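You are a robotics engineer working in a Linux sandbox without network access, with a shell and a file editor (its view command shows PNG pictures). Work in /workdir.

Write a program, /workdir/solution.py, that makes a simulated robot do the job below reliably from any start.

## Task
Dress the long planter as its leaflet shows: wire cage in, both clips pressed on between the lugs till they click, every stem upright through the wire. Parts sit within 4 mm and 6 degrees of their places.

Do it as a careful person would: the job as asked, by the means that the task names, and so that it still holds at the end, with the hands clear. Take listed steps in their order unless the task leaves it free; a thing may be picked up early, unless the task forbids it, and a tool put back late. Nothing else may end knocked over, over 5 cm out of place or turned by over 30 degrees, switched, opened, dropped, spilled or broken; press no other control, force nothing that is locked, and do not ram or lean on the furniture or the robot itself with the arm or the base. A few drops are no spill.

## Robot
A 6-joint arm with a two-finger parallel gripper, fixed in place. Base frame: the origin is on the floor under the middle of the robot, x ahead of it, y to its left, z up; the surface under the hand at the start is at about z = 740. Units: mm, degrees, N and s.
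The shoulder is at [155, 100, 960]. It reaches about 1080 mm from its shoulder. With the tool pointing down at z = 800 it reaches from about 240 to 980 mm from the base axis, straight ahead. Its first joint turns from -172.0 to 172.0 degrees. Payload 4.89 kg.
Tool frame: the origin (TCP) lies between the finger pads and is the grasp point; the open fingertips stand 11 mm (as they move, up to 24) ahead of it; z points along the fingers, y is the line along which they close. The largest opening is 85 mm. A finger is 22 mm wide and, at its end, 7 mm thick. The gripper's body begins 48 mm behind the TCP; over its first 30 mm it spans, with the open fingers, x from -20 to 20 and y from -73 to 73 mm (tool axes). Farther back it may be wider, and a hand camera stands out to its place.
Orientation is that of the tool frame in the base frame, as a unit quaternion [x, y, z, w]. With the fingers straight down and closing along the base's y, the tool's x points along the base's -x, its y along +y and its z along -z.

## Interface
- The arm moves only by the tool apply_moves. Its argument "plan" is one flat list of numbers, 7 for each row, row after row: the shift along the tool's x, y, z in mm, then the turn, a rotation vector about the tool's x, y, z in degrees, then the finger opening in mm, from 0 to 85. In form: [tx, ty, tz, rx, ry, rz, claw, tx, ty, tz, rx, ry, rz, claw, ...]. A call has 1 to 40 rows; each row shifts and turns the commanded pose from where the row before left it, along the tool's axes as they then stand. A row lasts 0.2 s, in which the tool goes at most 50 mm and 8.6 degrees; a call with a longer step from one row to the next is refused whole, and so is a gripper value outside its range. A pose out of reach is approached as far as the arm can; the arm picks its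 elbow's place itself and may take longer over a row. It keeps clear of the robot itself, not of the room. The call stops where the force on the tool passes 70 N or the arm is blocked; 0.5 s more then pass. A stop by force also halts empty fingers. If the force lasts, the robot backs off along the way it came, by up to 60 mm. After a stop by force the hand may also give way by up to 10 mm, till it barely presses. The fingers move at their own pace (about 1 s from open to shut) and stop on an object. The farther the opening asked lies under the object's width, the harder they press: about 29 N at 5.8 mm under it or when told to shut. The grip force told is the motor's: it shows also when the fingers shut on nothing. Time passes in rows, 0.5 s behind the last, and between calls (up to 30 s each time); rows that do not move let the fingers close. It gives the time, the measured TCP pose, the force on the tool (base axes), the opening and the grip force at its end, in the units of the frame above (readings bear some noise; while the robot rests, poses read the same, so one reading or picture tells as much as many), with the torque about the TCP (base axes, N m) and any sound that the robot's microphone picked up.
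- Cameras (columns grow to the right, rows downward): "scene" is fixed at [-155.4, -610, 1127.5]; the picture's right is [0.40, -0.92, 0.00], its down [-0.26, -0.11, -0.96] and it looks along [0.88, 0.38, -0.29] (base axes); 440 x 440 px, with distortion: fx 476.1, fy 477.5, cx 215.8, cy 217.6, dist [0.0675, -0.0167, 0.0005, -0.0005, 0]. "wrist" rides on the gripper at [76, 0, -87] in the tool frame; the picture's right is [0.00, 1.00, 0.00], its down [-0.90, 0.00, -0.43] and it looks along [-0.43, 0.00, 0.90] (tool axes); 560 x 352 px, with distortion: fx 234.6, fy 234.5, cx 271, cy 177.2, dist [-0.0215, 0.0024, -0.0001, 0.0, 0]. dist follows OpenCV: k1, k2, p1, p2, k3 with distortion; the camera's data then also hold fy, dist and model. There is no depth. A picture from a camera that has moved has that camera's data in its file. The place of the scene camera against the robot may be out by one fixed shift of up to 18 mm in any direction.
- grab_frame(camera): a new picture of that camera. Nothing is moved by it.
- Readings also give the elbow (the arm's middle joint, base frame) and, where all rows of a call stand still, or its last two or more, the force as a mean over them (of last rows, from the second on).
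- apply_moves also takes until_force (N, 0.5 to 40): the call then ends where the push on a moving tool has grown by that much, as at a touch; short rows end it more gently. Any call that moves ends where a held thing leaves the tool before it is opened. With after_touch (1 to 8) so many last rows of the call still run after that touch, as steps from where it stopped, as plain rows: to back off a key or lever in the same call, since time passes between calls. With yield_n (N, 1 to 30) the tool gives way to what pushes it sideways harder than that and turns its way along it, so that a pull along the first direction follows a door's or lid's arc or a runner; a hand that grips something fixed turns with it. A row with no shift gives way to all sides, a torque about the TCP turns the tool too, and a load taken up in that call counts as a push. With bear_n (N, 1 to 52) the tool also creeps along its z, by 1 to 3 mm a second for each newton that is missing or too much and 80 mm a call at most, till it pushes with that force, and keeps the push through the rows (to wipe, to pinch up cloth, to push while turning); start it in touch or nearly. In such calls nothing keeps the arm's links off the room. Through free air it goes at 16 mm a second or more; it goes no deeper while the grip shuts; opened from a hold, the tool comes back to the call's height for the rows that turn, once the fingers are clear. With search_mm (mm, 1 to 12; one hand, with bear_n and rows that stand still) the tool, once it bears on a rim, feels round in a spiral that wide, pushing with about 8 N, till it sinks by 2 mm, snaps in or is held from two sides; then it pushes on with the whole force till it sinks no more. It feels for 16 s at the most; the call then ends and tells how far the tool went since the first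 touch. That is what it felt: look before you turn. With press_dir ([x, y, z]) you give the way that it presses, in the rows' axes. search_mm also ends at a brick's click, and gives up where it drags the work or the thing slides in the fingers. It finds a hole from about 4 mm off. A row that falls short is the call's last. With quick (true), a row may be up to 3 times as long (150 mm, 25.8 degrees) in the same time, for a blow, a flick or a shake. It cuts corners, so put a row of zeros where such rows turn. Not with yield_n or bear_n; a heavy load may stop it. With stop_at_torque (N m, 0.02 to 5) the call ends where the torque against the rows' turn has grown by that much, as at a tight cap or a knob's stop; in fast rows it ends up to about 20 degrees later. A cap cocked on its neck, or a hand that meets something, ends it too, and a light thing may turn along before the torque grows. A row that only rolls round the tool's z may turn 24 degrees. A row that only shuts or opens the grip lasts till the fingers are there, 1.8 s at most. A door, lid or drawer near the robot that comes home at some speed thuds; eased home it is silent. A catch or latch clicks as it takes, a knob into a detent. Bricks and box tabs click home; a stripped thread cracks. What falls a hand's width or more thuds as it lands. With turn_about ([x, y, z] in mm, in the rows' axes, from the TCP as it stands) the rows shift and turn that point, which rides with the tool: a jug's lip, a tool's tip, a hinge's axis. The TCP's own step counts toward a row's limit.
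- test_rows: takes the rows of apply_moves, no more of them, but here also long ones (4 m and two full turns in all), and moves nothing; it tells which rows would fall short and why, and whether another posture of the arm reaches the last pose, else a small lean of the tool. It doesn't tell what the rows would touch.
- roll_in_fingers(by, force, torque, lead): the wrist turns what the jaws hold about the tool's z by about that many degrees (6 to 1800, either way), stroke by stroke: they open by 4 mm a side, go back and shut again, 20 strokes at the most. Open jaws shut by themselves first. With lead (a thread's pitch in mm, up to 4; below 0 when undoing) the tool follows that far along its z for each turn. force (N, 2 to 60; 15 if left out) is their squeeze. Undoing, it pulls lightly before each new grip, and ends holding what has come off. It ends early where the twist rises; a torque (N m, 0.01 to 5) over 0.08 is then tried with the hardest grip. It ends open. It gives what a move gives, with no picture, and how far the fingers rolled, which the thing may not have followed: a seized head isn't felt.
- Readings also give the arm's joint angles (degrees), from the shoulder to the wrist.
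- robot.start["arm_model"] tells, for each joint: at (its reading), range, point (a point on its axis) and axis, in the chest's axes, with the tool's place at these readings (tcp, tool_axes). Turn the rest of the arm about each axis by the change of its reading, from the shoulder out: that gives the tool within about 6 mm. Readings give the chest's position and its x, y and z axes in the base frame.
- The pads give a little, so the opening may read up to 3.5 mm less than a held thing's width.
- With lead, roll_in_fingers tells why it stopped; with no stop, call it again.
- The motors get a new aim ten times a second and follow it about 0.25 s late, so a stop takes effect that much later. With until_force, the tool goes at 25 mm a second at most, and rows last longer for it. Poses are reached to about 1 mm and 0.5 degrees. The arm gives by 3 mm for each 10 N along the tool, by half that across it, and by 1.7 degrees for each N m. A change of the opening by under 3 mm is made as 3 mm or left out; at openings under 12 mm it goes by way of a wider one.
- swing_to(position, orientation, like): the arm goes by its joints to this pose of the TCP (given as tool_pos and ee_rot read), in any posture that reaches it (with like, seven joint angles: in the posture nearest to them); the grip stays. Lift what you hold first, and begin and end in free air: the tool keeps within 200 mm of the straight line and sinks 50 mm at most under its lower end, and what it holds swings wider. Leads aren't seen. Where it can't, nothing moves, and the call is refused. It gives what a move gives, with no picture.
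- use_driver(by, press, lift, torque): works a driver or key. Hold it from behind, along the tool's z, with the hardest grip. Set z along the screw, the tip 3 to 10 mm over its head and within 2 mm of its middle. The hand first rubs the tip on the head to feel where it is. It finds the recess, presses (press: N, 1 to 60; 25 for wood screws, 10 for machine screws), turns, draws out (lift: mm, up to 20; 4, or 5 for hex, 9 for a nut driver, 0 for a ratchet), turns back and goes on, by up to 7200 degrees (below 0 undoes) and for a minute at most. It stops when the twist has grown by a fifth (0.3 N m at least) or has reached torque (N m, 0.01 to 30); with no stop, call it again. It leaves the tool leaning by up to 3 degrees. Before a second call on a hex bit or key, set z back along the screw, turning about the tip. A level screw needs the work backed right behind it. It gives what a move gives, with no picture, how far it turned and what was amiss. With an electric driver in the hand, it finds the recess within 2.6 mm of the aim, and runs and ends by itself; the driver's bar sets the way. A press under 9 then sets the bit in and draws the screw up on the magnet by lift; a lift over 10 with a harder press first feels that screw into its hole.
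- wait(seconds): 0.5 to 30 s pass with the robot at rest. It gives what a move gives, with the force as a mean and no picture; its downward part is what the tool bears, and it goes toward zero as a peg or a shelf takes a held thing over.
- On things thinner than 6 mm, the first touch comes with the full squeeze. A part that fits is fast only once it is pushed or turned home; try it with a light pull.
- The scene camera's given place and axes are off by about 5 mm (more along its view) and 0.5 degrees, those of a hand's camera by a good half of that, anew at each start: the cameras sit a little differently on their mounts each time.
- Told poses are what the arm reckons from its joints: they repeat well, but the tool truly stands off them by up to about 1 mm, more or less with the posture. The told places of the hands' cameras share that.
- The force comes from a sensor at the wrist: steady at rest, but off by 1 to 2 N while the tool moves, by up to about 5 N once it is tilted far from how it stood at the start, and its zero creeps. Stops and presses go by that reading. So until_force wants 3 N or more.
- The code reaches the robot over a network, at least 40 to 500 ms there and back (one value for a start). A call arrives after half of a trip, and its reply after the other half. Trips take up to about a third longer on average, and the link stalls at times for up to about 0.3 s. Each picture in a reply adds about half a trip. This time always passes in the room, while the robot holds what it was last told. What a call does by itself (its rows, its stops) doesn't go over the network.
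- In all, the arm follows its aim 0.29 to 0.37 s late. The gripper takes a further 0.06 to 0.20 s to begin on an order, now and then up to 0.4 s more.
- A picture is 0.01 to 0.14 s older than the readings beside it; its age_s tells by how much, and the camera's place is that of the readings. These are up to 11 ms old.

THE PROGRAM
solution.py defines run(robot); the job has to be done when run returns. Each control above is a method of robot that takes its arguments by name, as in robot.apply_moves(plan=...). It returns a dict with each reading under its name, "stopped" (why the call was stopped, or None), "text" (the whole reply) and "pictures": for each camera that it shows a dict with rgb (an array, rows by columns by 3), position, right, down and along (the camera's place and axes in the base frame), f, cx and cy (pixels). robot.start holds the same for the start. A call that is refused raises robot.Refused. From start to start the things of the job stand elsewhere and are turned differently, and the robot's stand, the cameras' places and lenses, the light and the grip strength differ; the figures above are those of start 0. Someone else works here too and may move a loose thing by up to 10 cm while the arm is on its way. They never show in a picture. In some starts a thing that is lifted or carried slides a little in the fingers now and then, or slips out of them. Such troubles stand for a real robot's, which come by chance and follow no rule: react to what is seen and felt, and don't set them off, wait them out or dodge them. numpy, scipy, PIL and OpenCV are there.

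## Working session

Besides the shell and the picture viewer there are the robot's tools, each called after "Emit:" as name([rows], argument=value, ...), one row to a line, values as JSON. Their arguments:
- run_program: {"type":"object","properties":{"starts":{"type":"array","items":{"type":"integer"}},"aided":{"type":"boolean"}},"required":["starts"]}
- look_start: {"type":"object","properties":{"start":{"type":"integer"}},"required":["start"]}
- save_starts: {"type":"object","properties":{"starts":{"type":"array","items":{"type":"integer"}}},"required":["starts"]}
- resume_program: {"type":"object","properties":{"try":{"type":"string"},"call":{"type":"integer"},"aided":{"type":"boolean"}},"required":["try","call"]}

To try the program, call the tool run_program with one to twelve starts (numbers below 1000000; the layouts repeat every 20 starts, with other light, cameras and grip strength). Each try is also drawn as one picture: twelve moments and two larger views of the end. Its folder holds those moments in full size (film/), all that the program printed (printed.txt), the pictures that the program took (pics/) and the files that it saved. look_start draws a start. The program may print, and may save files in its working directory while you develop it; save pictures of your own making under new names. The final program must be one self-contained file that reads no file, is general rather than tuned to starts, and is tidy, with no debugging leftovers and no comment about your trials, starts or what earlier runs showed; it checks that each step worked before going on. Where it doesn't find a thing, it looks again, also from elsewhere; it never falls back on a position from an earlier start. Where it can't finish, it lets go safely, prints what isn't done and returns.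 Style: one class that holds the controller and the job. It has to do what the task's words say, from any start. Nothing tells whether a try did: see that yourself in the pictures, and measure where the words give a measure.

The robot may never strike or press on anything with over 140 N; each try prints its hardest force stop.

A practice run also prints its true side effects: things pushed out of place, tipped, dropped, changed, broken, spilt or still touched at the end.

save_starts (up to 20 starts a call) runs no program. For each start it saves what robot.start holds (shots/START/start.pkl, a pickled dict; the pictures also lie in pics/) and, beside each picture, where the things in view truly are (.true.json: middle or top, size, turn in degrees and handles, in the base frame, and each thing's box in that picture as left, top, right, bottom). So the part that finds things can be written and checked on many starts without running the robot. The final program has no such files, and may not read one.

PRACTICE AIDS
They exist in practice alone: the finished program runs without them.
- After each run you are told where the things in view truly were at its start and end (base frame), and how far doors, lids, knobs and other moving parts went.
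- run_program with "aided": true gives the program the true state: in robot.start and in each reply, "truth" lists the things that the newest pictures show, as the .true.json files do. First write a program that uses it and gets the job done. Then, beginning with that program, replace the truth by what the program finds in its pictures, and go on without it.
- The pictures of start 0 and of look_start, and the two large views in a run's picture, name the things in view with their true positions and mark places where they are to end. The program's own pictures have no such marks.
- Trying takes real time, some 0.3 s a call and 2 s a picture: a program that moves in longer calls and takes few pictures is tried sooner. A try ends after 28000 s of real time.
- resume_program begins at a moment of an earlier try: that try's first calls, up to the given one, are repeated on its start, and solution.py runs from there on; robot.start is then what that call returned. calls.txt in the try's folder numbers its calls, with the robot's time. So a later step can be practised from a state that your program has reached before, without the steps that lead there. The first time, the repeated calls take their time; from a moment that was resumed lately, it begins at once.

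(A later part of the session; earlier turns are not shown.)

```bash
cd /workdir; cat src/10_head.py src/20_arm.py
```

```text
"""Dresses the long planter: wire cage in, two rim clips on, thirteen stems through the wire.

Lengths are in mm and angles in degrees. A pose is a 4 x 4 matrix in the base frame. The frames of
the planter, the cage and the clips have x along the part; a stem's frame has its origin at the
foot and z along the shaft.
"""
import functools
import itertools
from types import SimpleNamespace

import cv2
import numpy as np
from scipy import ndimage, optimize
from scipy.spatial.transform import Rotation

UP = np.array([0.0, 0.0, 1.0])

# The fixed furniture, in the bench frame, whose x points away from the robot.
BENCH_HEADING = -45.0
BENCH_X, BENCH_Y, BENCH_Z = (420.0, 850.0), (-92.0, 530.0), 740.0
EASEL_LIP, EASEL_Y, EASEL_SLOPE = (847.0, 861.0), (0.0, 435.0), 59.0
SIDE_TABLE_CORNER = (622.0, -107.0, 900.0)
SAFE_Z, CARRY_LIFT, CARRY_ROOM = 965.0, 22.0, 14.0

# The arm and the hand.
CAMERA_AT, CAMERA_TILT = (76.0, 0.0, -87.5), 25.47
SHOULDER, ARM_STRETCH, ROLL_RANGE = (60.0, 0.0, 960.0), (186.0, 808.0), 166.0
WRIST_BEHIND, WRIST_LINK, WRIST_ASIDE = 242.0, 100.0, 134.0

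# The parts.
PLANTER_HALF, PLANTER_RIM, PLANTER_FLOOR, PLANTER_CORNER = (132.7, 58.3), 85.7, 5.5, 16.0
PLANTER_WALL, LUGS_X, LUGS_Y = 3.3, (95.3, 115.2), 62.5
CAGE_HALF, CAGE_DECKS, CAGE_POSTS = (121.7, 49.1), (10.0, 73.0), (45.0, 121.7)
CAGE_PITCH, CAGE_ROW, CELL_PLAY = 15.0, 13.0, 5.2
HANDLE_X, HANDLE_TOP = 22.5, 98.7
CLIP_HALF, CLIP_BAR, CLIP_BLOCK = (65.5, 7.0), 16.0, 33.0
CLIP_PROFILE = [((-45, 7.3), (45, 7.3)), ((65.5, 1), (65.5, 15)), ((65, 15), (17, 15)), ((14, 17), (14, 33)),
                ((14, 33), (-14, 33)), ((-14, 33), (-14, 17)), ((-17, 15), (-65, 15)), ((-65.5, 15), (-65.5, 1))]
CLIP_X, CLIP_SEAT = 105.2, 74.5
CAGE_GRIP, CAGE_WIDTH, CLIP_WIDTH = 102.0, 47.6, 28.0

# Ways to hold a clip: the tool's pitch against it, the height at which it aims and how far the fingertips pass that.
CLIP_GRASP = (20, 24.5, 3.0)
FALLEN_CLIP_GRASPS = ((45, 24.5, -2.8), (-45, 24.5, -2.8), (60, 28.0, 0.3), (-60, 28.0, 0.3), (90, 30.0, 4.0))

# A stem's head is given by its radius at some heights over the foot.
HEADS = {
    "dahlia": ((170, 8), (171, 22), (176, 25.5), (186, 23), (195, 16), (200, 5)),
    "orange": ((156, 4), (159, 12), (164, 20.5), (167, 20), (176, 10)),
    "sprig": ((140, 5), (143, 14), (150, 18), (175, 16), (190, 10), (200, 3)),
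    "white": ((128, 5), (131, 14), (137, 20.5), (143, 18), (147, 10)),
    "red": ((110, 4), (114, 11), (123, 20.5), (131, 18), (136, 10)),
}
STEM_RADIUS, STEM_WIDTH, STAND_FLOOR, STAND_TOP, STAND_MARGIN = 2.5, 5, 5.0, 46.0, 19.0

# Ways to hold a stem by its shaft: the tool's slant against the shaft, and the grip's height over the foot.
GRASPS = {
    "dahlia": ((45, 130), (55, 138), (35, 120), (65, 144)),
    "orange": ((45, 126), (55, 130), (35, 114), (65, 138)),
    "sprig": ((45, 124), (35, 119), (55, 128)),
    "white": ((45, 103), (55, 110), (65, 114)),
    "red": ((55, 98.5), (48, 97.5), (65, 100)),
}
# Further ways, that serve only to move a fallen stem to where the hand has more room.
RESCUE_GRASPS = ((80, 95), (95, 95), (60, 70), (90, 70), (60, 45), (90, 45), (130, 70), (130, 25), (90, 15))
FOOT_BLUR, MOST_SLIDE = 1.5, 30.0
GRIP_ACROSS, GRIP_DEPTH, PARTED, BACK_OFF = -6.0, 5.0, 15, 50.0
RETREAT = ((0, 0), (0.3, 0), (0.6, 0), (1, 0), (1, 30), (1, 60))

# A stem cannot balance on its foot, so it is set down leaning a little towards a corner of its cell.
REST_FOOT, REST_LEAN = 1.2, 1.5
MOST_OFF, MOST_TILT = 4.0, 6.0

# How long the robot goes on trying, in seconds.
PATIENCE = 3600

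# The leaflet's stems in its order: the kind and the cells. The planter's y points away from the robot.
LEAFLET = [
    ("dahlia", [(0.0, 0.0)]),
    ("orange", [(45.0, 0.0), (-45.0, 0.0)]),
    ("sprig", [(90.0, 0.0), (-90.0, 0.0)]),
    ("white", [(22.5, 39.0), (22.5, -39.0), (-22.5, 39.0), (-22.5, -39.0)]),
    ("red", [(67.5, 39.0), (-67.5, 39.0), (67.5, -39.0), (-67.5, -39.0)]),
]

# Layers of a picture that bring out one kind of thing, from the logarithms of red, green and blue.
LAYERS = {
    "grey": lambda r, g, b: (r + g + b) / 3,
    "warm": lambda r, g, b: 1.5 * r - 0.8 * b,
    "red": lambda r, g, b: r,
    "wire": lambda r, g, b: g - r,
    "yellow": lambda r, g, b: g - b,
    "shaft": lambda r, g, b: np.maximum(g - 0.6 * r - 0.4 * b - 1.2 * np.maximum(b - r, 0), 0),
}

# How a part's outline stands out from afar, given a layer's values inside, on and outside it; the
# least ratings of that, and of the part's match from close by.
OUTLINES = {
    "cage": SimpleNamespace(layer="wire", half=CAGE_HALF, top=CAGE_DECKS[1] + 1, rough=0.4, sure=0.16,
                            contrast=lambda inner, on, outer: np.tanh((on - outer) / 0.1)),
    "planter": SimpleNamespace(layer="grey", half=PLANTER_HALF, top=PLANTER_RIM + 1, rough=0.5, sure=0.5,
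                               contrast=lambda inner, on, outer: np.tanh((on - inner) / 0.3) + np.tanh((on - outer) / 0.3)),
    "clip": SimpleNamespace(layer="warm", half=CLIP_HALF, top=CLIP_BAR, rough=0.35, sure=0.42,
                            contrast=lambda inner, on, outer: np.tanh((outer - inner) / 0.6)),
}


def unit(v):
    return v / np.linalg.norm(v, axis=-1, keepdims=True)


def turn(rotvec):
    return Rotation.from_rotvec(np.asarray(rotvec, float), degrees=True).as_matrix()


def pose(at=(0, 0, 0), axes=np.eye(3)):
    out = np.eye(4)
    out[:3, :3], out[:3, 3] = axes, at
    return out


def flat(x, y, z, yaw=0.0):
    return pose((x, y, z), turn(UP * yaw))


def nudge(step):
    """The pose for a shift and a rotation vector, given as six numbers."""
    return pose(step[:3], turn(step[3:]))


def carry(frame, points):
    return np.asarray(points, float) @ frame[:3, :3].T + frame[:3, 3]


def heading(angle):
    return np.array([np.cos(np.radians(angle)), np.sin(np.radians(angle)), 0.0])


def bearing(v):
    return np.degrees(np.arctan2(v[1], v[0]))


def wrap(angle, period=360.0):
    return (angle + period / 2) % period - period / 2


def along_lines(lines, spacing):
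    """Points and tangents spread over line segments."""
    points, tangents = [], []
    for a, b in np.asarray(lines, float):
        count = max(1, round(np.linalg.norm(b - a) / spacing))
        points += [a + (b - a) * (i + 0.5) / count for i in range(count)]
        tangents += [unit(b - a)] * count
    return np.array(points), np.array(tangents)


def rectangle(half, z, corner=0.0):
    """The sides of a level rectangle, counterclockwise, without its corners."""
    (a, b), c = half, corner
    return [((-a + c, -b, z), (a - c, -b, z)), ((a, -b + c, z), (a, b - c, z)),
            ((a - c, b, z), (-a + c, b, z)), ((-a, b - c, z), (-a, -b + c, z))]


def rotation_vector(axes):
    return Rotation.from_matrix(axes).as_rotvec(degrees=True)


def tilt(frame):
    return np.degrees(np.arccos(np.clip(frame[2, 2], -1, 1)))


def standing(foot, axis, facing):
    """A stem's pose from its foot and its axis. Were it set upright, its x would have the bearing `facing`."""
    return pose(foot, turn(unit(UP + unit(axis)) * 180) @ turn(UP * (facing + 180)))


def pointing_down(at, yaw, pitch=0.0):
    """The tool with its camera behind it as it faces `yaw`, the fingers swung forward by `pitch`."""
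    return pose(at, turn(UP * yaw) @ turn((0, 180 - pitch, 0)))


def facing_away(frame):
    """Of a part's two like poses, the one whose y points away from the robot."""
    return frame if frame[:3, 1] @ heading(BENCH_HEADING) > 0 else frame @ flat(0, 0, 0, 180)


def distance(a, b):
    return np.linalg.norm((a - b)[:3, 3])


def nearest_cell(point):
    """The middle of the mesh's cell round a point, in the cage's frame."""
    rows = np.floor(point[1] / CAGE_ROW) + np.array([0, 1])
    cells = [((np.round(point[0] / CAGE_PITCH - row % 2 / 2) + row % 2 / 2) * CAGE_PITCH, row * CAGE_ROW) for row in rows]
    return min(cells, key=lambda cell: np.linalg.norm(point[:2] - cell))


def widest(kind):
    """The height and the radius of a head where it is widest."""
    return max(HEADS[kind], key=lambda ring: ring[1])


def stem_points(kind):
    """Points on a stem, and on below its foot as far as it may slide in the fingers."""
    shaft = np.arange(-MOST_SLIDE, HEADS[kind][0][0], 10)[:, None] * UP
    return np.vstack([shaft] + [UP * height + radius * heading(a) for height, radius in HEADS[kind] for a in range(0, 360, 60)])


def shifted(frame, by):
    return pose(by) @ frame


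def outside(a, b):
    """The signed distance from a right-angled corner, given those from its two faces."""
    return np.hypot(np.maximum(a, 0), np.maximum(b, 0)) + np.minimum(np.maximum(a, b), 0)


AROUND = unit(np.array([way for way in itertools.product((-1, 0, 1), repeat=3) if any(way)]))
MOUNT = pose(CAMERA_AT, turn((0, -CAMERA_TILT, 0)) @ turn(UP * 90))
BENCH = flat(0, 0, 0, BENCH_HEADING)
LAID_DOWN = pose((-70, -15, STEM_RADIUS), turn((0, 83, 0)) @ turn(UP * 180))
ON_ITS_SIDE = pose((0, -11, CLIP_HALF[1]), turn((-90, 0, 0)))
inv = np.linalg.inv


class PlanterDresser:
    """Holds the arm's controller, the camera work and the steps of the job."""

    def __init__(self, robot):
        self.robot = robot
        self.clicks = self.reaches = 0
        self.absorb(robot.start)
        self.aim, self.opening = self.tool, 85.0
        self.held = self.astray = None
        self.mount_error = np.eye(4)
        self.wires = self.cage_wires()
        self.planter = self.cage = self.spare = None
        self.clipped, self.stems, self.stands = [], [], []

    # ------------------------------------------------------------------ the arm

    def absorb(self, reply):
        self.reply = reply
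        self.tool = pose(reply["tool_pos"], Rotation.from_quat(reply["ee_rot"]).as_matrix())
        self.gap = reply["finger_gap"]
        self.clicks += "snap" in reply["text"]

    def attempt(self, goals, pace, **options):
        """Leads the tool through the poses, `pace` mm a row. Tells why it was stopped, or None."""
        path = [self.aim]
        for goal in goals:
            start = path[-1]
            shift, swing = (goal - start)[:3, 3], rotation_vector(start[:3, :3].T @ goal[:3, :3])
            count = int(max(np.linalg.norm(shift) / pace, np.linalg.norm(swing) / min(8, pace / 2.5))) + 1
            path += [pose(start[:3, 3] + shift * part, start[:3, :3] @ turn(swing * part))
                     for part in np.arange(1, count + 1) / count]
        steps = [inv(a) @ b for a, b in zip(path, path[1:])]
        rows = [[*step[:3, 3], *rotation_vector(step[:3, :3]), self.opening] for step in steps]
        for first in range(0, len(rows), 40):
            self.absorb(self.robot.apply_moves(plan=np.ravel(rows[first:first + 40]).tolist(), **options))
            if self.reply["stopped"]:
                self.aim = self.tool
                return self.reply["stopped"]
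            if distance(self.tool, path[min(first + 40, len(rows))]) > 8:
                self.aim = self.tool
                raise RuntimeError("the arm fell short of a pose")
        # Rows count from the arm's own aim, which is not told. The pose reached scatters round it.
        miss = inv(path[-1]) @ self.tool
        miss = np.r_[miss[:3, 3], rotation_vector(miss[:3, :3])]
        self.aim = path[-1] @ nudge(0.35 * miss) if np.linalg.norm(miss) < 3 else self.tool
        return None

    def move(self, *goals, pace=45.0):
        stopped = self.attempt(goals, pace)
        if stopped:
            raise RuntimeError(f"the arm was stopped: {stopped}")

    def feel(self, goals, pace, force):
        """Moves till the push has grown by `force`. Tells whether something was met."""
        stopped = self.attempt(goals, pace, until_force=force)
        if stopped and "held" in stopped:
            raise RuntimeError(f"the arm was stopped: {stopped}")
        return bool(stopped)

    def grip(self, opening):
        self.opening = float(opening)
        self.absorb(self.robot.apply_moves(plan=[0.0] * 6 + [self.opening]))
        if opening > 0:
            self.held = None

    @staticmethod
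    def roll_of(tool):
        """How far the hand is turned about the vertical from facing the bench."""
        return wrap(bearing(np.cross(tool[:3, 1], UP)) - BENCH_HEADING)

    def pulled_in(self, tool, pivot, axis):
        """The pose, turned about a line by no more than it takes to bring it within reach, or None."""
        for angle in sorted(np.arange(-40, 41, 2), key=abs):
            turned = pose(pivot, turn(unit(axis) * angle)) @ pose(-pivot) @ tool
            if self.in_reach(turned):
                return turned
        return None

    def bulk(self):
        """Points on the hand and on what it holds, in the tool frame."""
        load = [carry(self.held.hold, self.held.points)] if self.held else []
        return np.vstack([self.hand_points(round(self.gap)), *load])

    def lifted(self, tool, lift):
        """The pose, lifted and then leaning about its lowest point by what it takes to be within reach."""
        tool = shifted(tool, UP * lift)
        points, wrist = carry(tool, self.bulk()), self.wrist(tool)[0][0]
        lowest = points[points[:, 2].argmin()]
        leaning = self.pulled_in(tool, lowest, np.cross(wrist - lowest, SHOULDER - wrist))
        return tool if leaning is None else leaning

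    def raised(self, tool):
        """The pose, lifted as far as needed for the hand and its load to pass over all that stands."""
        return self.lifted(tool, max(0.0, SAFE_Z - carry(tool, self.bulk())[:, 2].min()))

    def between(self, start, end, shift, angle):
        """Poses on the line between two, at most this far apart, with the wrist turning the way that its range allows."""
        rolls = self.roll_of(start), self.roll_of(end)
        first, last = turn(-UP * rolls[0]) @ start[:3, :3], turn(-UP * rolls[1]) @ end[:3, :3]
        swing = rotation_vector(first.T @ last)
        count = int(max(np.ptp(rolls) / angle, np.linalg.norm(swing) / angle, distance(start, end) / shift)) + 1
        return [pose(start[:3, 3] + part * (end - start)[:3, 3], turn(UP * np.interp(part, (0, 1), rolls)) @ first @ turn(swing * part))
                for part in np.arange(count + 1) / count]

    def travel(self, goal):
        """Goes up, across and down to a pose."""
        self.move(*map(self.raised, self.between(self.raised(self.tool), self.raised(goal), 130, 21)), goal)

    def ferry(self, *goals):
        """Carries the held thing by way of the poses, no higher than it has to be, so that it cannot fall far."""
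        points, blocks = self.bulk(), self.obstacles()

        def lift_for(tool):
            rooms = []
            for lift in range(0, 250, 12):
                rooms.append(self.clearance(self.lifted(tool, lift), points, blocks))
                if rooms[-1] > CARRY_ROOM:
                    return lift
            return 12 * np.argmax(np.array(rooms) > max(rooms) - 1)

        path = [tool for ends in zip((self.tool, *goals), goals) for tool in self.between(*ends, 24, 7.5)[:-1]] + [goals[-1]]
        lifts = ndimage.maximum_filter1d([lift_for(tool) for tool in path], 3)
        self.move(*map(self.lifted, path, lifts), goals[-1], pace=25)

    # ------------------------------------------------------------------ room for the hand

    @staticmethod
    def fingertip(gap):
        return np.interp(gap, (0, 36, 48, 85), (24, 21.5, 20.5, 11))

    @functools.cache
    def hand_points(self, gap):
        """Points on the fingers, the gripper, the camera and the wrist, in the tool frame."""
        tip, pad = self.fingertip(gap), gap / 2
        out, back = np.interp(gap, (0, 37, 85), (62, 67, 69)), np.interp(gap, (0, 37, 85), (-64, -73, -87))
        finger = [(tip, -11, 11, pad, pad + 7), (tip - 12, -11, 11, pad, pad + 10), (tip - 36, -11, 11, pad, pad + 12),
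                  (tip - 45, -14, 14, pad, pad + 30), (back + 4, -14, 14, 30, out), (back - 6, -14, 14, 30, out)]
        link = [(tip - 40, -20, 20, pad, pad + 14), (-78, -20, 20, 0, 22)]
        body = [(-78, -32, 32, 0, 40), (-100, -37, 37, 0, 38), (-200, -40, 40, 0, 40), (-300, -45, 45, 0, 45)]
        camera = [(-84, 37, 96, 0, 14), (-116, 37, 96, 0, 14)]
        plug = [(-80, -54, -31, 0, 20), (-125, -54, -31, 0, 20)]
        points = []
        for sections, spacing in ((finger, 6), (link, 12), (body, 24), (camera, 16), (plug, 15)):
            sections = np.array(sections, float)
            for z in np.linspace(sections[0, 0], sections[-1, 0], round(np.ptp(sections[:, 0]) / spacing) + 1):
                x0, x1, y0, y1 = (np.interp(-z, -sections[:, 0], column) for column in sections.T[1:])
                points += [(x, side * y, z) for x in np.linspace(x0, x1, 4) for y in np.linspace(y0, y1, 3) for side in (1, -1)]
        return np.array(points)

    @staticmethod
    def wrist(tool):
        """The middles of the two wrist joints before the last, how far the arm stretches and the last joint's angle."""
        out = carry(tool, -WRIST_BEHIND * UP) - SHOULDER
        aside = heading(bearing(out) + np.degrees(np.arccos(min(WRIST_ASIDE / np.hypot(*out[:2]), 1))))
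        link = unit(np.cross(aside, tool[:3, 2]))
        second = out + WRIST_LINK * link
        first = second - WRIST_ASIDE * aside
        return np.array([first, second]) + SHOULDER, np.linalg.norm(first), bearing(link @ tool[:3, :3])

    def in_reach(self, tool):
        """Whether the arm can get there, with its last joint turned the short way from facing the bench."""
        _, stretch, joint = self.wrist(tool)
        return ARM_STRETCH[0] < stretch < ARM_STRETCH[1] and abs(joint) < ROLL_RANGE and abs(joint - self.roll_of(tool)) < 90

    def obstacles(self, without=None):
        """Upright blocks round all that stands on the bench, as rows of: top's middle, yaw, half sizes, rounding."""
        blocks = list(self.stands)
        for stem in self.stems:
            if stem is not without:
                firm = 0.7 if stem.kind == "sprig" else 1.0
                blocks += [(*carry(stem.pose, UP * height), 0, 0, 0, firm * radius)
                           for height, radius in HEADS[stem.kind] if height >= widest(stem.kind)[0]]
        parts = [(0, 0, PLANTER_FLOOR + CAGE_DECKS[1] + 1, *CAGE_HALF)]
        for side in (1, -1):
            parts += [(0, side * PLANTER_HALF[1], PLANTER_RIM, PLANTER_HALF[0], 2),
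                      (side * PLANTER_HALF[0], 0, PLANTER_RIM, 2, PLANTER_HALF[1]),
                      (side * HANDLE_X, 0, PLANTER_FLOOR + HANDLE_TOP + 1, 1.5, 13),
                      (side * CLIP_X, 0, CLIP_SEAT + CLIP_BAR, *CLIP_HALF[::-1]),
                      (side * CLIP_X, 0, CLIP_SEAT + CLIP_BLOCK, 7, 14)]
        yaw = np.radians(bearing(self.planter[:3, 0]))
        # Brushing the planter harms less than brushing a stem, so its parts are taken a little smaller.
        return np.array(blocks + [(*carry(self.planter, part[:3]) - 3 * UP, yaw, *part[3:], 0) for part in parts])

    def clearance(self, tool, points, blocks):
        """The least distance from the wrist and from points in the tool frame to the blocks and the furniture."""
        points = np.vstack([carry(tool, points)] + [joint + 60 * AROUND for joint in self.wrist(tool)[0]])
        x, y, z = carry(inv(BENCH), points).T
        slope = np.radians(EASEL_SLOPE)
        easel = np.max([EASEL_LIP[0] - x, EASEL_Y[0] - y, y - EASEL_Y[1],
                        (z - EASEL_LIP[1]) * np.cos(slope) - (x - EASEL_LIP[0]) * np.sin(slope)], 0)
        side_table = np.max([SIDE_TABLE_CORNER[0] - x, y - SIDE_TABLE_CORNER[1], z - SIDE_TABLE_CORNER[2]], 0)
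        least = min(easel.min() - 2, side_table.min() - 8, z.min() - BENCH_Z)
        for *top, yaw, long, short, rounding in blocks:
            reach = long + short + rounding + 20
            near = points[(z < top[2] + 20) & (np.abs(points[:, 0] - top[0]) < reach)] - top
            if len(near):
                along = np.abs(near[:, 0] * np.cos(yaw) + near[:, 1] * np.sin(yaw)) - long
                across = np.abs(near[:, 1] * np.cos(yaw) - near[:, 0] * np.sin(yaw)) - short
                least = min(least, outside(outside(along, across) - rounding, near[:, 2]).min())
        return least
```

```bash
cd /workdir; cat src/30_camera.py src/40_parts.py
```

```text
    # ------------------------------------------------------------------ pictures

    def make_view(self, picture):
        """A wrist picture with its camera's told pose; rows that the fingers may hide are left out."""
        left, _, right = np.linalg.svd(np.array([picture["right"], picture["down"], picture["along"]]).T)
        return SimpleNamespace(
            log=np.log(picture["rgb"].astype(np.float32) + 12), told=pose(picture["position"], left @ right),
            focal=np.array([picture["f"], picture["fy"]]), centre=np.array([picture["cx"], picture["cy"]]),
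            dist=picture["dist"], last_row=picture["cy"] + 0.13 * picture["fy"], layers={})

    def camera(self, view):
        return view.told @ self.mount_error

    def project(self, view, points):
        """Pixels of points in the base frame, and the pixels per mm at each of them."""
        local = carry(inv(self.camera(view)), points)
        depth = np.maximum(local[..., 2:], 1.0)
        xy = np.clip(local[..., :2] / depth, -2, 2)
        r2 = (xy ** 2).sum(-1, keepdims=True)
        pixels = xy * (1 + view.dist[0] * r2 + view.dist[1] * r2 ** 2) * view.focal + view.centre
        return pixels, view.focal[0] / depth

    @staticmethod
    def in_sight(view, pixels):
        """From 0 outside the picture or behind the fingers to 1 well within it."""
        x, y = pixels[..., 0], pixels[..., 1]
        return np.clip(np.min([x, y, view.log.shape[1] - 1 - x, view.last_row - y], 0) / 6, 0, 1)

    def seen_mean(self, view, points, values, weights=1.0):
        """The mean of the values at those points that are in sight. It shrinks if they are few."""
        weights = weights * self.in_sight(view, self.project(view, points)[0])
        return (values * weights).sum(-1) / np.maximum(weights.sum(-1), 0.3 * weights.shape[-1])

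    @staticmethod
    def sample(view, layer, blur, pixels):
        if (layer, blur) not in view.layers:
            smooth = cv2.GaussianBlur(LAYERS[layer](*np.moveaxis(view.log, 2, 0)), (0, 0), blur)
            view.layers[layer, blur] = cv2.resize(smooth, None, fx=3, fy=3, interpolation=cv2.INTER_CUBIC)
        index = np.moveaxis(pixels[..., ::-1], -1, 0) * 3 + 1
        return ndimage.map_coordinates(view.layers[layer, blur], index, order=1, mode="nearest")

    def across(self, view, layer, blur, points, tangents, reach):
        """A layer's values on lines and `reach` pixels to their left and right, as seen from above."""
        pixels = self.project(view, points)[0]
        way = self.project(view, points + tangents)[0] - pixels
        side = way[..., ::-1] * (1, -1) / (np.linalg.norm(way, axis=-1, keepdims=True) + 1e-9) * reach
        return self.sample(view, layer, blur, np.stack([pixels + side, pixels, pixels - side]))

    @staticmethod
    def climb(score, steps, rounds=30):
        """The numbers near zero at which the score is highest; `steps` gives their sizes."""
        axes = np.diag(np.asarray(steps, float))

        def slope(x):
            return np.array([score(x @ axes - 0.2 * axis) - score(x @ axes + 0.2 * axis) for axis in axes]) / 0.4

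        best = optimize.minimize(lambda x: -score(x @ axes), np.zeros(len(axes)), jac=slope, method="SLSQP",
                                 bounds=[(-15, 15)] * len(axes), options={"maxiter": rounds, "ftol": 1e-3})
        return best.x @ axes

    def search_outline(self, view, layer, half, z, contrast, count=1):
        """The best places for a level rectangle at height z, as (score, pose) pairs.

        `contrast` rates the values inside, on and outside one of its sides.
        """
        cell, reach, size = 2.0, 3, 200
        grid = np.dstack([*np.mgrid[-size:size + 1, -size:size + 1] * cell, np.zeros((2 * size + 1,) * 2)])
        middle = BENCH @ flat(np.mean(BENCH_X), np.mean(BENCH_Y), z)
        pixels = self.project(view, carry(middle, grid))[0]
        plan = np.float32([self.sample(view, layer, 0.8, pixels), self.in_sight(view, pixels),
                           self.on_bench(carry(middle, grid))]).transpose(1, 2, 0)
        found = []
        for yaw in range(0, 180, 3):
            turned = cv2.warpAffine(plan, cv2.getRotationMatrix2D((size, size), -yaw, 1), plan.shape[:2])
            top, seen, allowed = turned.transpose(2, 0, 1)
            sides = []
            for axis in (0, 1):
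                for sign in (1, -1):
                    rating = contrast(np.roll(top, sign * reach, axis), top, np.roll(top, -sign * reach, axis)) * seen
                    rating = ndimage.uniform_filter1d(rating, round(1.8 * half[1 - axis] / cell), 1 - axis)
                    sides.append(np.roll(rating, -sign * round(half[axis] / cell), axis))
            ends, flanks = sides[0] + sides[1], sides[2] + sides[3] + 2 * np.minimum(sides[2], sides[3])
            score = (ends + flanks) / 6 * allowed
            for _ in range(count):
                row, column = np.unravel_index(score.argmax(), score.shape)
                found.append((score[row, column],
                              middle @ flat(0, 0, BENCH_Z - z, yaw) @ pose(grid[row, column])))
                cv2.circle(score, (int(column), int(row)), round(half[0] / cell), 0, -1)
        best = []
        for score, frame in sorted(found, key=lambda item: -item[0]):
            if all(np.linalg.norm((frame - other)[:3, 3]) > half[0] for _, other in best):
                best.append((score, frame))
        return best[:count]

    @staticmethod
    def on_bench(points):
        x, y, _ = np.moveaxis(carry(inv(BENCH), points), -1, 0)
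        return (x > BENCH_X[0]) & (x < BENCH_X[1]) & (y > BENCH_Y[0]) & (y < BENCH_Y[1])

    def snap(self):
        return self.make_view(self.robot.grab_frame(camera="wrist")["pictures"]["wrist"])

    def viewpoint(self, target, yaw, slant, distance=200.0):
        """A tool pose from which the camera, facing `yaw`, sees the target `slant` off the vertical."""
        ray = heading(yaw) * np.sin(np.radians(slant)) - UP * np.cos(np.radians(slant))
        tool = pointing_down((0, 0, 0), yaw, slant - 14)
        tool = shifted(tool, target - ray * distance - carry(tool, CAMERA_AT))
        return shifted(tool, ray / ray[2] * (self.raised(tool) - tool)[2, 3])

    def look(self, target, yaw, slant, distance=200.0):
        self.travel(self.viewpoint(target, yaw, slant, distance))
        return self.snap()

    def overviews(self):
        """Pictures of the whole bench, each from elsewhere."""
        middle = carry(BENCH, (np.mean(BENCH_X) - 20, np.mean(BENCH_Y), BENCH_Z))
        for yaw, slant in ((0, 12), (0, 25), (35, 12), (-35, 12)):
            yield self.look(middle, BENCH_HEADING + yaw, slant, 560)

    # ------------------------------------------------------------------ cage, planter and clips

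    @staticmethod
    def cage_wires():
        """The cage's stout frame and the mesh of its top deck, as points and tangents."""
        low, top = CAGE_DECKS
        frame = rectangle(CAGE_HALF, low) + rectangle(CAGE_HALF, top)
        for side in (-1, 1):
            frame += [((side * x, y, low), (side * x, y, top)) for x in CAGE_POSTS for y in (-CAGE_HALF[1], CAGE_HALF[1])]
            frame += [((side * HANDLE_X, -11, HANDLE_TOP), (side * HANDLE_X, 11, HANDLE_TOP))]
        radius = CAGE_PITCH / 3 ** 0.5
        mesh = []
        for row in range(-4, 5):
            for column in range(-9, 9):
                cell = np.array([(column + row % 2 / 2) * CAGE_PITCH, row * 1.5 * radius, top])
                mesh += [(cell + radius * heading(a), cell + radius * heading(a + 60)) for a in (-30, 30, 90)]
        points, tangents = along_lines(mesh, 4.0)
        inside = (np.abs(points[:, :2]) < np.array(CAGE_HALF) - 4).all(1)
        return [np.vstack([stout, fine[inside]]) for stout, fine in zip(along_lines(frame, 4.0), (points, tangents))]

    def cage_match(self, views, frame, blur):
        """How well the pictures show the cage's wires, green or glinting, at this pose, from 0 to 1."""
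        points, tangents = carry(frame, self.wires[0]), self.wires[1] @ frame[:3, :3].T
        total = 0.0
        for view in views:
            left, on, right = self.across(view, "wire", blur, points, tangents, 1.5 + 1.5 * blur)
            green = on - (left + right) / 2
            left, on, right = self.across(view, "grey", blur, points, tangents, 1.5 + 1.5 * blur)
            glint = np.maximum(on - np.maximum(left, right), 0)
            total += self.seen_mean(view, points, np.tanh(6 * green + 2 * glint))
        return total / len(views)

    def fit_flat(self, match, views, frame, reach=0, swing=0):
        """Slides and turns a part about the vertical till it matches the pictures best.

        With `reach` and `swing`, all places that many mm and degrees round the given one are tried first.
        """
        shifts = np.arange(-reach, reach + 1, 2)
        trials = [frame @ flat(x, y, 0, yaw) for x in shifts for y in shifts for yaw in np.arange(-swing, swing + 1, 1.5)]
        frame = max(trials, key=lambda trial: match(views, trial, 1.2))
        for blur in (1.2, 0.7):
            step = self.climb(lambda s: 100 * match(views, frame @ flat(s[0], s[1], 0, s[2]), blur), (1, 1, 0.5))
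            frame = frame @ flat(step[0], step[1], 0, step[2])
        return frame, match(views, frame, 0.7)

    def calibrate(self, views, frame):
        """Finds how the camera truly sits on the hand, from views of the cage from several sides."""
        self.mount_error = np.eye(4)
        frame = self.fit_flat(self.cage_match, views[:1], frame, 10, 3)[0]
        rows, places = [], []
        for view in views:
            place = self.fit_flat(self.cage_match, [view], frame, 16)[0][:3, 3]
            ray = place + UP * CAGE_DECKS[1] - view.told[:3, 3]
            shift = view.told[:3, :3] - np.outer(ray / ray[2], view.told[2, :3])
            rows.append(np.c_[-shift[:2], np.eye(2)])
            places.append(place[:2])
        guess = np.linalg.lstsq(np.vstack(rows + [0.2 * np.eye(3, 5)]), np.r_[np.ravel(places), 0, 0, 0], rcond=None)[0]
        frame = pose((*guess[3:], BENCH_Z), frame[:3, :3])
        state = np.r_[guess[:3], np.zeros(7)]
        spread = np.array([3, 3, 4, 0.5, 0.5, 0.5, 99, 99, 0.5, 99])

        def score(values, blur):
            self.mount_error = nudge(values[:6])
            return 100 * self.cage_match(views, frame @ flat(*values[6:]), blur) - 0.05 * np.sum((values / spread) ** 2)

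        for blur in (1.2, 0.7):
            state = state + self.climb(lambda s: score(state + s, blur), (1, 1, 1, 0.25, 0.25, 0.25, 1, 1, 1, 0.5), 60)
        self.mount_error = nudge(state[:6])
        return frame @ flat(*state[6:])

    def planter_match(self, views, frame, blur):
        """How well the pictures show the planter's bright rim and dark lugs at this pose, but for those under a clip."""
        def bare(points):
            return np.all([np.abs(points[:, 0] - side * CLIP_X) > 16 for side in self.clipped] + [points[:, 2] > 0], 0)

        rim, rim_way = along_lines(rectangle(PLANTER_HALF, PLANTER_RIM, PLANTER_CORNER), 4.0)
        lugs, lug_way = along_lines([((sx * x, sy * (LUGS_Y - 1.5), PLANTER_RIM - 1), (sx * x, sy * (LUGS_Y + 1.5), PLANTER_RIM - 1))
                                     for x in LUGS_X for sx in (-1, 1) for sy in (-1, 1)], 1.5)
        inward = np.cross(UP, rim_way) * PLANTER_WALL / 2
        total = 0.0
        for view in views:
            for edge, sign in ((carry(frame, rim + inward), -1), (carry(frame, rim - inward), 1)):
                left, _, right = self.across(view, "grey", blur, edge, rim_way @ frame[:3, :3].T, blur)
                rise = np.tanh(sign * (left - right) * 5)
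                total += self.seen_mean(view, edge, np.maximum(rise, -0.3 * rise), bare(rim) * (1 + np.abs(rim_way[:, 1])))
            left, on, right = self.across(view, "grey", blur, carry(frame, lugs), lug_way @ frame[:3, :3].T, 2.5 + blur)
            total += self.seen_mean(view, carry(frame, lugs), np.tanh((left + right) / 2 - on), bare(lugs))
        return total / len(views) / (3 if len(self.clipped) < 2 else 2)

    def dark_within(self, views, points, tangents, weights, blur):
        """How well the pictures show a dark thing to the left of an outline."""
        total = 0.0
        for view in views:
            inside, _, outside = self.across(view, "red", blur, points, tangents, blur)
            contrast = (np.exp(outside) - np.exp(inside)) / np.median(np.exp(outside))
            total += np.average(np.tanh(contrast * 2), weights=weights)
        return total / len(views)

    def clip_match(self, views, frame, blur):
        """How well pictures from above show a clip that stands at this pose."""
        points, tangents = along_lines(rectangle(CLIP_HALF, CLIP_BAR - 1, 1.0), 2.0)
        weights = np.where(np.abs(tangents[:, 1]) > 0.5, 3.0, np.abs(points[:, 0]) > 20)
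        return self.dark_within(views, carry(frame, points), tangents @ frame[:3, :3].T, weights, blur)

    def fallen_clip_match(self, views, frame, blur):
        """How well pictures from above show a clip that lies on its side at this place."""
        points, tangents = along_lines([[(x, -CLIP_HALF[1], z) for x, z in line] for line in CLIP_PROFILE], 2.0)
        clip = frame @ ON_ITS_SIDE
        return self.dark_within(views, carry(clip, points), tangents @ clip[:3, :3].T, 1 + np.abs(tangents[:, 2]), blur)
```

```bash
cd /workdir; cat src/60_plan.py src/80_plant.py
```

```text
    # ------------------------------------------------------------------ choosing grasps

    def grip_point(self):
        """Where a shaft is held, in the tool frame: near the corner of the pads, so that the fingers stay short of the mesh."""
        return np.array([GRIP_ACROSS, 0, self.fingertip(STEM_WIDTH) - GRIP_DEPTH])

    def hold_for(self, slant, height):
        """A held stem's pose in the tool frame. Its x points to the side on which the hand is."""
        return pose(self.grip_point(), turn((0, slant, 0)) @ turn((180, 0, 0))) @ pose(-UP * height)

    def ways(self, stages, hold, side):
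        """Tool poses from a grip out into the open: with the stem passing through its stages, and without it."""
        carrying = [standing(stage[:3, 3], stage[:3, 2], side) @ inv(hold) for stage in stages]
        back = BACK_OFF / np.hypot(*hold[:2, 2])
        leaving = [shifted(carrying[0] @ pose(-UP * back * part), UP * rise) for part, rise in RETREAT]
        return ([self.pulled_in(tool, stage[:3, 3], stage[:3, 2]) for tool, stage in zip(carrying, stages)],
                [self.pulled_in(tool, stages[0][:3, 3], stages[0][:3, 2]) for tool in leaving])

    def approach(self, stages, hold, blocks):
        """The ways to and from a stem that leave the hand most room."""
        shut, parted = self.hand_points(STEM_WIDTH), self.hand_points(PARTED)

        def worth(room, tool):
            return min(room, 10) + 0.1 * min(room, 20) - abs(self.roll_of(tool)) / 150

        def roughly(side):
            tool = standing(stages[0][:3, 3], stages[0][:3, 2], side) @ inv(hold)
            swept = np.vstack([parted, parted - UP * BACK_OFF])
            return worth(self.clearance(tool, swept, blocks), tool) if self.in_reach(tool) else -99.0

        def fully(side):
            carrying, leaving = self.ways(stages, hold, side)
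            if any(tool is None for tool in carrying + leaving):
                return SimpleNamespace(worth=-99.0, room=-99.0)
            room = min([self.clearance(tool, shut, blocks) for tool in carrying]
                       + [self.clearance(tool, parted, blocks) for tool in leaving])
            return SimpleNamespace(worth=worth(room, carrying[0]), room=room, side=side, carrying=carrying, leaving=leaving)

        sides = sorted(range(0, 360, 10), key=roughly)[-3:]
        sides = [max(range(side - 6, side + 7, 2), key=roughly) for side in sides]
        return max(map(fully, set(sides)), key=lambda way: way.worth)

    def way_for(self, stages, hold, without=None):
        way = self.approach(stages, hold, self.obstacles(without))
        if way.room < -12:
            raise RuntimeError("there is no room for the hand")
        return way

    def in_cell(self, cell, towards, foot, lean, rise=0.0):
        """A stem's pose in a cell, `rise` over the floor, its foot shifted and its shaft leaning one way."""
        axis = UP * np.cos(np.radians(lean)) + heading(towards) * np.sin(np.radians(lean))
        return self.cage @ standing(np.array([*cell, rise]) + heading(towards) * foot, axis, towards)

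    def at_rest(self, cell, lean=REST_LEAN):
        """The far row rests away from the robot and the others towards it, which leaves most room between them."""
        return self.in_cell(cell, 90 if cell[1] > 0 else -90, REST_FOOT, lean)

    def passing_lean(self, kind, cell):
        """The bearing and the lean that keep a stem's head clearest of the planted heads as it goes through its cell."""
        height, radius = widest(kind)
        heads = [(carry(inv(self.cage) @ stem.pose, UP * widest(stem.kind)[0]), widest(stem.kind)[1])
                 for stem in self.stems if stem.cell not in (None, cell) and widest(stem.kind)[0] >= height]

        def cost(option):
            slope = heading(option[0])[:2] * np.tan(np.radians(option[1]))
            gaps = [np.linalg.norm(cell + slope * (at[2] - CAGE_DECKS[1]) - at[:2]) - radius - other for at, other in heads]
            return sum(max(6 - gap, 0) ** 2 for gap in gaps) + 0.5 * option[1]

        return min(itertools.product(range(0, 360, 30), (0, 4, 8)), key=cost)

    def settling(self, cell):
        """A stem's stages from its rest up to where its foot is over the lower deck."""
        return [self.at_rest(cell), self.in_cell(cell, 0, 0, 0, 15)]

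    def let_in(self, kind, cell):
        """A stem's stages from its rest up: upright till its foot is over the lower deck, then leaning in the upper one."""
        towards, lean = self.passing_lean(kind, cell)
        stages = self.settling(cell)
        for rise in (17, 45, 73, 90):
            foot = -max(CAGE_DECKS[1] - rise, 0) * np.tan(np.radians(lean))
            stages.append(self.in_cell(cell, towards, foot, lean, rise))
        return stages

    def threaded(self, stem):
        """Whether a stem's foot is under the upper deck."""
        return self.over_planter(stem.pose[:3, 3]) and (inv(self.cage) @ stem.pose)[2, 3] < CAGE_DECKS[1] - 5

    def cell_of(self, stem):
        """The cell of the upper deck through which a planted stem goes."""
        return nearest_cell(carry(inv(self.cage) @ stem.pose, UP * CAGE_DECKS[1]))

    def eased(self, stem):
        """A planted stem's stages from where it stands till it hangs upright, its foot over the lower deck."""
        cell = self.cell_of(stem)
        astray = np.linalg.norm((inv(self.cage) @ stem.pose)[:2, 3] - cell) > 8
        return [stem.pose, *([stem.pose @ pose(UP * 14)] if astray else []), self.settling(cell)[1]]

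    def drawn_out(self, stem):
        """A stem's stages from where it stands up into the open."""
        if stem.cell:
            return self.eased(stem) + self.let_in(stem.kind, self.cell_of(stem))[2:]
        way = stem.pose[:3, 2] if self.threaded(stem) or tilt(stem.pose) < 9 else UP
        return [shifted(stem.pose, way * rise) for rise in (0, 45, 90)]

    def choose(self, stems, grasps, *routes):
        """The stem and the grasp that leave most room on these routes, each of which gives a stem's stages, and those rooms."""
        options = []
        for rank, grasp in enumerate(grasps):
            hold = self.hold_for(*grasp)
            for stem in stems:
                rooms = [self.approach(route(stem), hold, self.obstacles(stem)).room for route in routes]
                worth = min(*rooms, 7) + 0.02 * np.minimum(rooms, 20).sum() - 0.3 * rank - 5 * stem.missed.count(grasp)
                options.append((worth, stem, grasp, rooms))
        return max(options, key=lambda option: option[0])[1:]

    # ------------------------------------------------------------------ planting

    def survey_stems(self):
        """Finds the stems that wait at either end of the planter. While some are lacking, it looks again from elsewhere."""
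        self.stems = [stem for stem in self.stems if stem.cell]
        for swing, end in itertools.product((0, 20, -20), (1, -1)):
            middle = carry(BENCH, (np.mean(BENCH_X) + 15, np.mean(BENCH_Y) + 220 * end, 860))
            views = [self.look(middle, BENCH_HEADING + end * (roll + swing), slant, 290)
                     for roll, slant in ((10, 40), (50, 45), (90, 50))]
            for stem in sorted(self.stems_in(views, middle), key=lambda stem: -stem.score):
                apart = all(distance(stem.pose @ pose(UP * 80), other.pose @ pose(UP * 80)) > 25 for other in self.stems)
                # A faint stem may be made up of the shafts of others, so it has to show without those.
                if apart and (stem.score > 0.3 or self.fit_standing(stem, views, 2).doubt < 4):
                    self.stems.append(stem)
            if all(sum(stem.kind == kind for stem in self.stems) >= len(cells) for kind, cells in LEAFLET):
                break
        print("stems", "".join(stem.kind[0] for stem in self.stems))  # debug

    def note_stands(self):
        """Takes the stands to lie round the feet of the stems at either end."""
        for end in (1, -1):
            feet = [stem.pose[:2, 3] for stem in self.stems if end * (inv(self.planter) @ stem.pose)[0, 3] > 0]
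            if feet:
                centre, size, yaw = cv2.minAreaRect(np.float32(feet))
                self.stands.append((*centre, BENCH_Z + STAND_TOP, np.radians(yaw), *(np.array(size) / 2 + STAND_MARGIN), 0))

    def waiting(self, kind):
        return [stem for stem in self.stems if stem.kind == kind and not stem.cell]

    def withdraw(self, stem):
        """Counts a stem as lost till it stands in a cell."""
        self.stems = [other for other in self.stems if other is not stem]
        self.astray = stem

    def recover(self, stem):
        """Looks for a lost stem where it was last known to be, then all over the bench. Tells whether it is found."""
        near, stem.cell = self.tool[:3, 3], None
        lying = stem.pose is not None and tilt(stem.pose) > 9
        close_by = stem.pose is not None and np.hypot(*(stem.pose[:3, 3] - near)[:2]) < 90
        if lying or not close_by or self.over_planter(stem.pose[:3, 3]) or not self.measure_stem(stem):
            stem.pose = self.find_stray(stem.kind, near, [stem.pose @ pose(UP * 60)] if lying else [])
        self.astray = None if stem.pose is None else stem
        return stem.pose is not None

    def choose_for(self, stems, cell):
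        return self.choose(stems, GRASPS[stems[0].kind], self.drawn_out, lambda stem: self.let_in(stem.kind, cell))

    def next_stem(self, kind, cell):
        """A stem of this kind, freshly measured, or None. One that has just got lost comes first."""
        lost, self.astray = self.astray, None
        if lost and lost.kind == kind and len(lost.missed) < 4 and self.recover(lost):
            return lost
        for surveyed in (False, True):
            if surveyed:
                self.take_stock()
            if self.waiting(kind):
                stem = self.choose_for(self.waiting(kind), cell)[0]
                if self.measure_stem(stem):
                    return stem
        lost = SimpleNamespace(kind=kind, pose=None, cell=None, missed=[])
        return lost if self.recover(lost) else None

    def fetch(self, stem, cell):
        """Takes a stem for a cell. A fallen one that cannot be held that way is only taken to be laid down in the open."""
        _, grasp, rooms = self.choose_for([stem], cell)
        cramped = rooms[0] < 2 and tilt(stem.pose) > 9
        if cramped:
            _, grasp, _ = self.choose([stem], RESCUE_GRASPS + GRASPS[stem.kind], self.drawn_out)
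        self.take_stem(stem, grasp, self.drawn_out(stem))
        if cramped:
            raise RuntimeError("the fallen stem has to be laid down first")

    def take_stem(self, stem, grasp, stages):
        """Takes a stem by its shaft and leads it through the stages. Gives the side from which the hand holds it."""
        stem.missed.append(grasp)
        way = self.way_for(stages, self.hold_for(*grasp), stem)
        print(stem.kind[0], grasp, "room %.0f" % way.room, end=" ")  # debug
        self.reaches += 1
        self.opening = PARTED
        self.travel(way.leaving[-1])
        if self.feel(way.leaving[-2:1:-1], 20, 6):
            raise RuntimeError("something is in the way of the stem")
        if not self.feel(way.leaving[1::-1], 4, 6) or distance(self.tool, way.leaving[0]) < GRIP_DEPTH - 1:
            hold = inv(self.tool) @ standing(stem.pose[:3, 3], stem.pose[:3, 2], way.side)
            self.grip(0)
            if abs(self.gap - STEM_WIDTH) < 2:
                stem.missed.pop()
                self.withdraw(stem)
                self.held = SimpleNamespace(hold=hold, points=stem_points(stem.kind), home=self.spare @ LAID_DOWN,
                                            planned=self.hold_for(*grasp), grip=carry(hold, UP * grasp[1]) * (1, 0, 1))
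                self.move(*way.carrying[1:], pace=8 if stem.cell else 15)
                return way.side
        print("gap", self.gap)  # debug
        self.grip(PARTED)
        self.move(*way.leaving[1:], pace=15)
        raise RuntimeError("the fingers missed the stem")

    def foot_rating(self, view, feet, grip):
        """How much the picture looks like the dark end of a shaft that runs from the grip to each of these feet."""
        axes = unit(grip - feet)
        points = feet[..., None, :] + axes[..., None, :] * np.arange(4, 30, 3)[:, None]
        reach = self.project(view, points)[1] * (STEM_RADIUS + 1) + 1
        left, on, right = self.across(view, "red", 1.5, points, axes[..., None, :], reach)
        pixels = self.project(view, feet)[0]
        way = unit(self.project(view, feet + axes)[0] - pixels)
        beyond, within = self.sample(view, "red", 1.0, np.stack([pixels - way, pixels + way]))
        return np.mean((left + right) / 2 - on, -1) + beyond - within

    def on_free_spot(self):
        """The tool's pose that stands the held stem on the free spot. It faces along the bench, so that a stem that falls stays on it."""
        for roll in np.array([75, -75, 45, -45, 0]) * np.copysign(1, self.roll_of(self.tool)):
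            tool = self.bring(flat(*carry(self.spare, (0, -12, 0)), BENCH_HEADING + 180 + roll))
            if self.in_reach(tool) and self.clearance(tool, self.hand_points(STEM_WIDTH), self.obstacles()) > 10:
                return tool
        raise RuntimeError("there is no room for the hand at the free spot")

    def gauge_stem(self):
        """Finds the held stem's foot: how low it is by a touch on the free spot, and where from a picture."""
        down = self.on_free_spot()
        over = shifted(down, UP * (MOST_SLIDE + 8))
        aside = BENCH[:3, 1] @ ((self.tool - down) @ self.held.hold)[:3, 3]
        self.ferry(shifted(over, BENCH[:3, 1] * np.clip(aside, -170, 170)), over)
        if not self.feel([shifted(down, UP * 4)], 1.2, 3) and not self.feel([shifted(down, -UP * 20)], 0.6, 3):
            raise RuntimeError("the stem is not in the fingers")
        before = self.held.hold
        touched = self.tool @ before
        touched[2, 3] = BENCH_Z - 0.4
        foot = carry(inv(self.tool), touched[:3, 3])
        self.move(shifted(self.tool, UP * 10), pace=5)
        view, grip = self.snap(), carry(self.tool, self.held.grip)
        level = flat(*carry(self.tool, foot), bearing((self.tool @ before)[:3, 0]))
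        offsets = np.dstack([*np.mgrid[-40:40.1:0.25, -6:6.1:0.25], np.zeros((321, 49))])
        ratings = self.foot_rating(view, carry(level, offsets), grip)
        if ratings.max() < 0.3:
            raise RuntimeError("the stem's foot is not to be seen")
        offset = offsets[np.unravel_index(ratings.argmax(), ratings.shape)] + (FOOT_BLUR, 0, 0)
        print("gauge %.1f" % ratings.max(), offset[:2], "%.1f" % (foot - before[:3, 3])[2], end=" ")  # debug
        # Where the stem has not slid, the picture and the measure before the grasp are equally good.
        if abs(offset[0]) < 3:
            offset[0] /= 2
        foot = carry(level, offset)
        self.held.hold = inv(self.tool) @ standing(foot, grip - foot, bearing(level[:3, 0]))

    def lower_stem(self, stem, cell, stages, side):
        """Leads the held stem down its stages without touching the wire, and lets go just over the floor.

        If something is in the way, it goes back up instead. Tells whether the stem is in.
        """
        carrying, leaving = self.ways(stages, self.held.hold, side)[0], self.ways(stages, self.held.planned, side)[1]
        if any(tool is None for tool in carrying + leaving):
            raise RuntimeError("the cell is out of reach")
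        if not self.feel(carrying[:0:-1] + [shifted(carrying[0], UP * 4)], 3, 4):
            self.feel([shifted(carrying[0], UP * 0.3)], 0.6, 3)
        print((inv(self.cage) @ self.tool @ self.held.hold)[:3, 3] - (inv(self.cage) @ self.at_rest(cell))[:3, 3], end=" ")  # debug
        if self.height_over(self.cage) > 6:
            way_up = self.ways(self.let_in(stem.kind, cell), self.held.hold, side)[0]
            self.move(*[tool for tool in way_up if tool is not None and tool[2, 3] > self.tool[2, 3] + 3], pace=8)
            return False
        self.grip(PARTED)
        stem.pose, stem.cell, self.astray = self.at_rest(cell, 3.5), cell, None
        self.stems.append(stem)
        # If the stem has slid, the fingers first go down its shaft, so as not to drag its head along.
        self.move(*leaving[int(self.tool[2, 3] < leaving[0][2, 3] + 2):], pace=15)
        return True

    def set_stem(self, stem, cell):
        """Brings the held stem into its cell."""
        for tries in range(3):
            self.gauge_stem()
            way = self.way_for(self.let_in(stem.kind, cell), self.held.planned)
            self.ferry(self.lifted(self.bring(way.carrying[-1] @ self.held.planned), 15))
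            there = self.cage_in_place([self.snap()])
            print("room %.0f" % way.room, "%d/%d" % self.passing_lean(stem.kind, cell), end=" ")  # debug
            if not there and not tries:
                self.locate_planter()
            elif self.lower_stem(stem, cell, self.let_in(stem.kind, cell), way.side):
                return
        raise RuntimeError("the stem does not go through the wire")

    def reset_stem(self, stem):
        """Sets a planted stem anew, if the hand has room: within its cell, or by way of the open if it is in another."""
        cell = stem.cell
        in_cell = np.allclose(self.cell_of(stem), cell)
        up, down = (self.eased(stem), self.settling(cell)) if in_cell else (self.drawn_out(stem), self.let_in(stem.kind, cell))
        _, grasp, rooms = self.choose([stem], GRASPS[stem.kind], lambda _: up, lambda _: down)
        print("reset", in_cell, "%.0f" % min(rooms), end=" ")  # debug
        if min(rooms) < -2:
            return False
        side = self.take_stem(stem, grasp, up)
        if not (in_cell and self.lower_stem(stem, cell, down, side)):
            self.set_stem(stem, cell)
        return True

    def stands_well(self, stem, share):
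        """Whether a planted stem is seen upright in its cell, within this share of what is allowed."""
        def well():
            foot = (inv(self.cage) @ stem.pose)[:2, 3]
            return np.linalg.norm(foot - stem.cell) < share * MOST_OFF and tilt(stem.pose) < share * MOST_TILT

        views = self.measure_stem(stem, well)
        if not views:
            self.withdraw(stem)
            raise RuntimeError("the stem is not in its cell")
        self.cage_in_place(views)
        print("=>", stem.kind[0], len(views), (inv(self.cage) @ stem.pose)[:2, 3] - stem.cell, "%.1f" % tilt(stem.pose), "%d" % bearing((inv(self.cage) @ stem.pose)[:3, 2]), well())  # debug
        return well()

    def plant(self, kind, cell, share):
        """Sees to it that a stem stands in the cell, and sets it anew till it stands well. Tells whether it does."""
        stem = next((stem for stem in self.stems if stem.cell == cell), None)
        if stem is None:
            stem = self.next_stem(kind, cell)
            if stem is None:
                return False
            if self.threaded(stem) and tilt(stem.pose) < 15 and np.allclose(self.cell_of(stem), cell):
                stem.cell, self.astray = cell, None
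                self.stems.append(stem)
            else:
                self.fetch(stem, cell)
                self.set_stem(stem, cell)
        for resets in range(3):
            if self.stands_well(stem, share):
                return True
            if resets == 2 or not self.reset_stem(stem):
                return False
```

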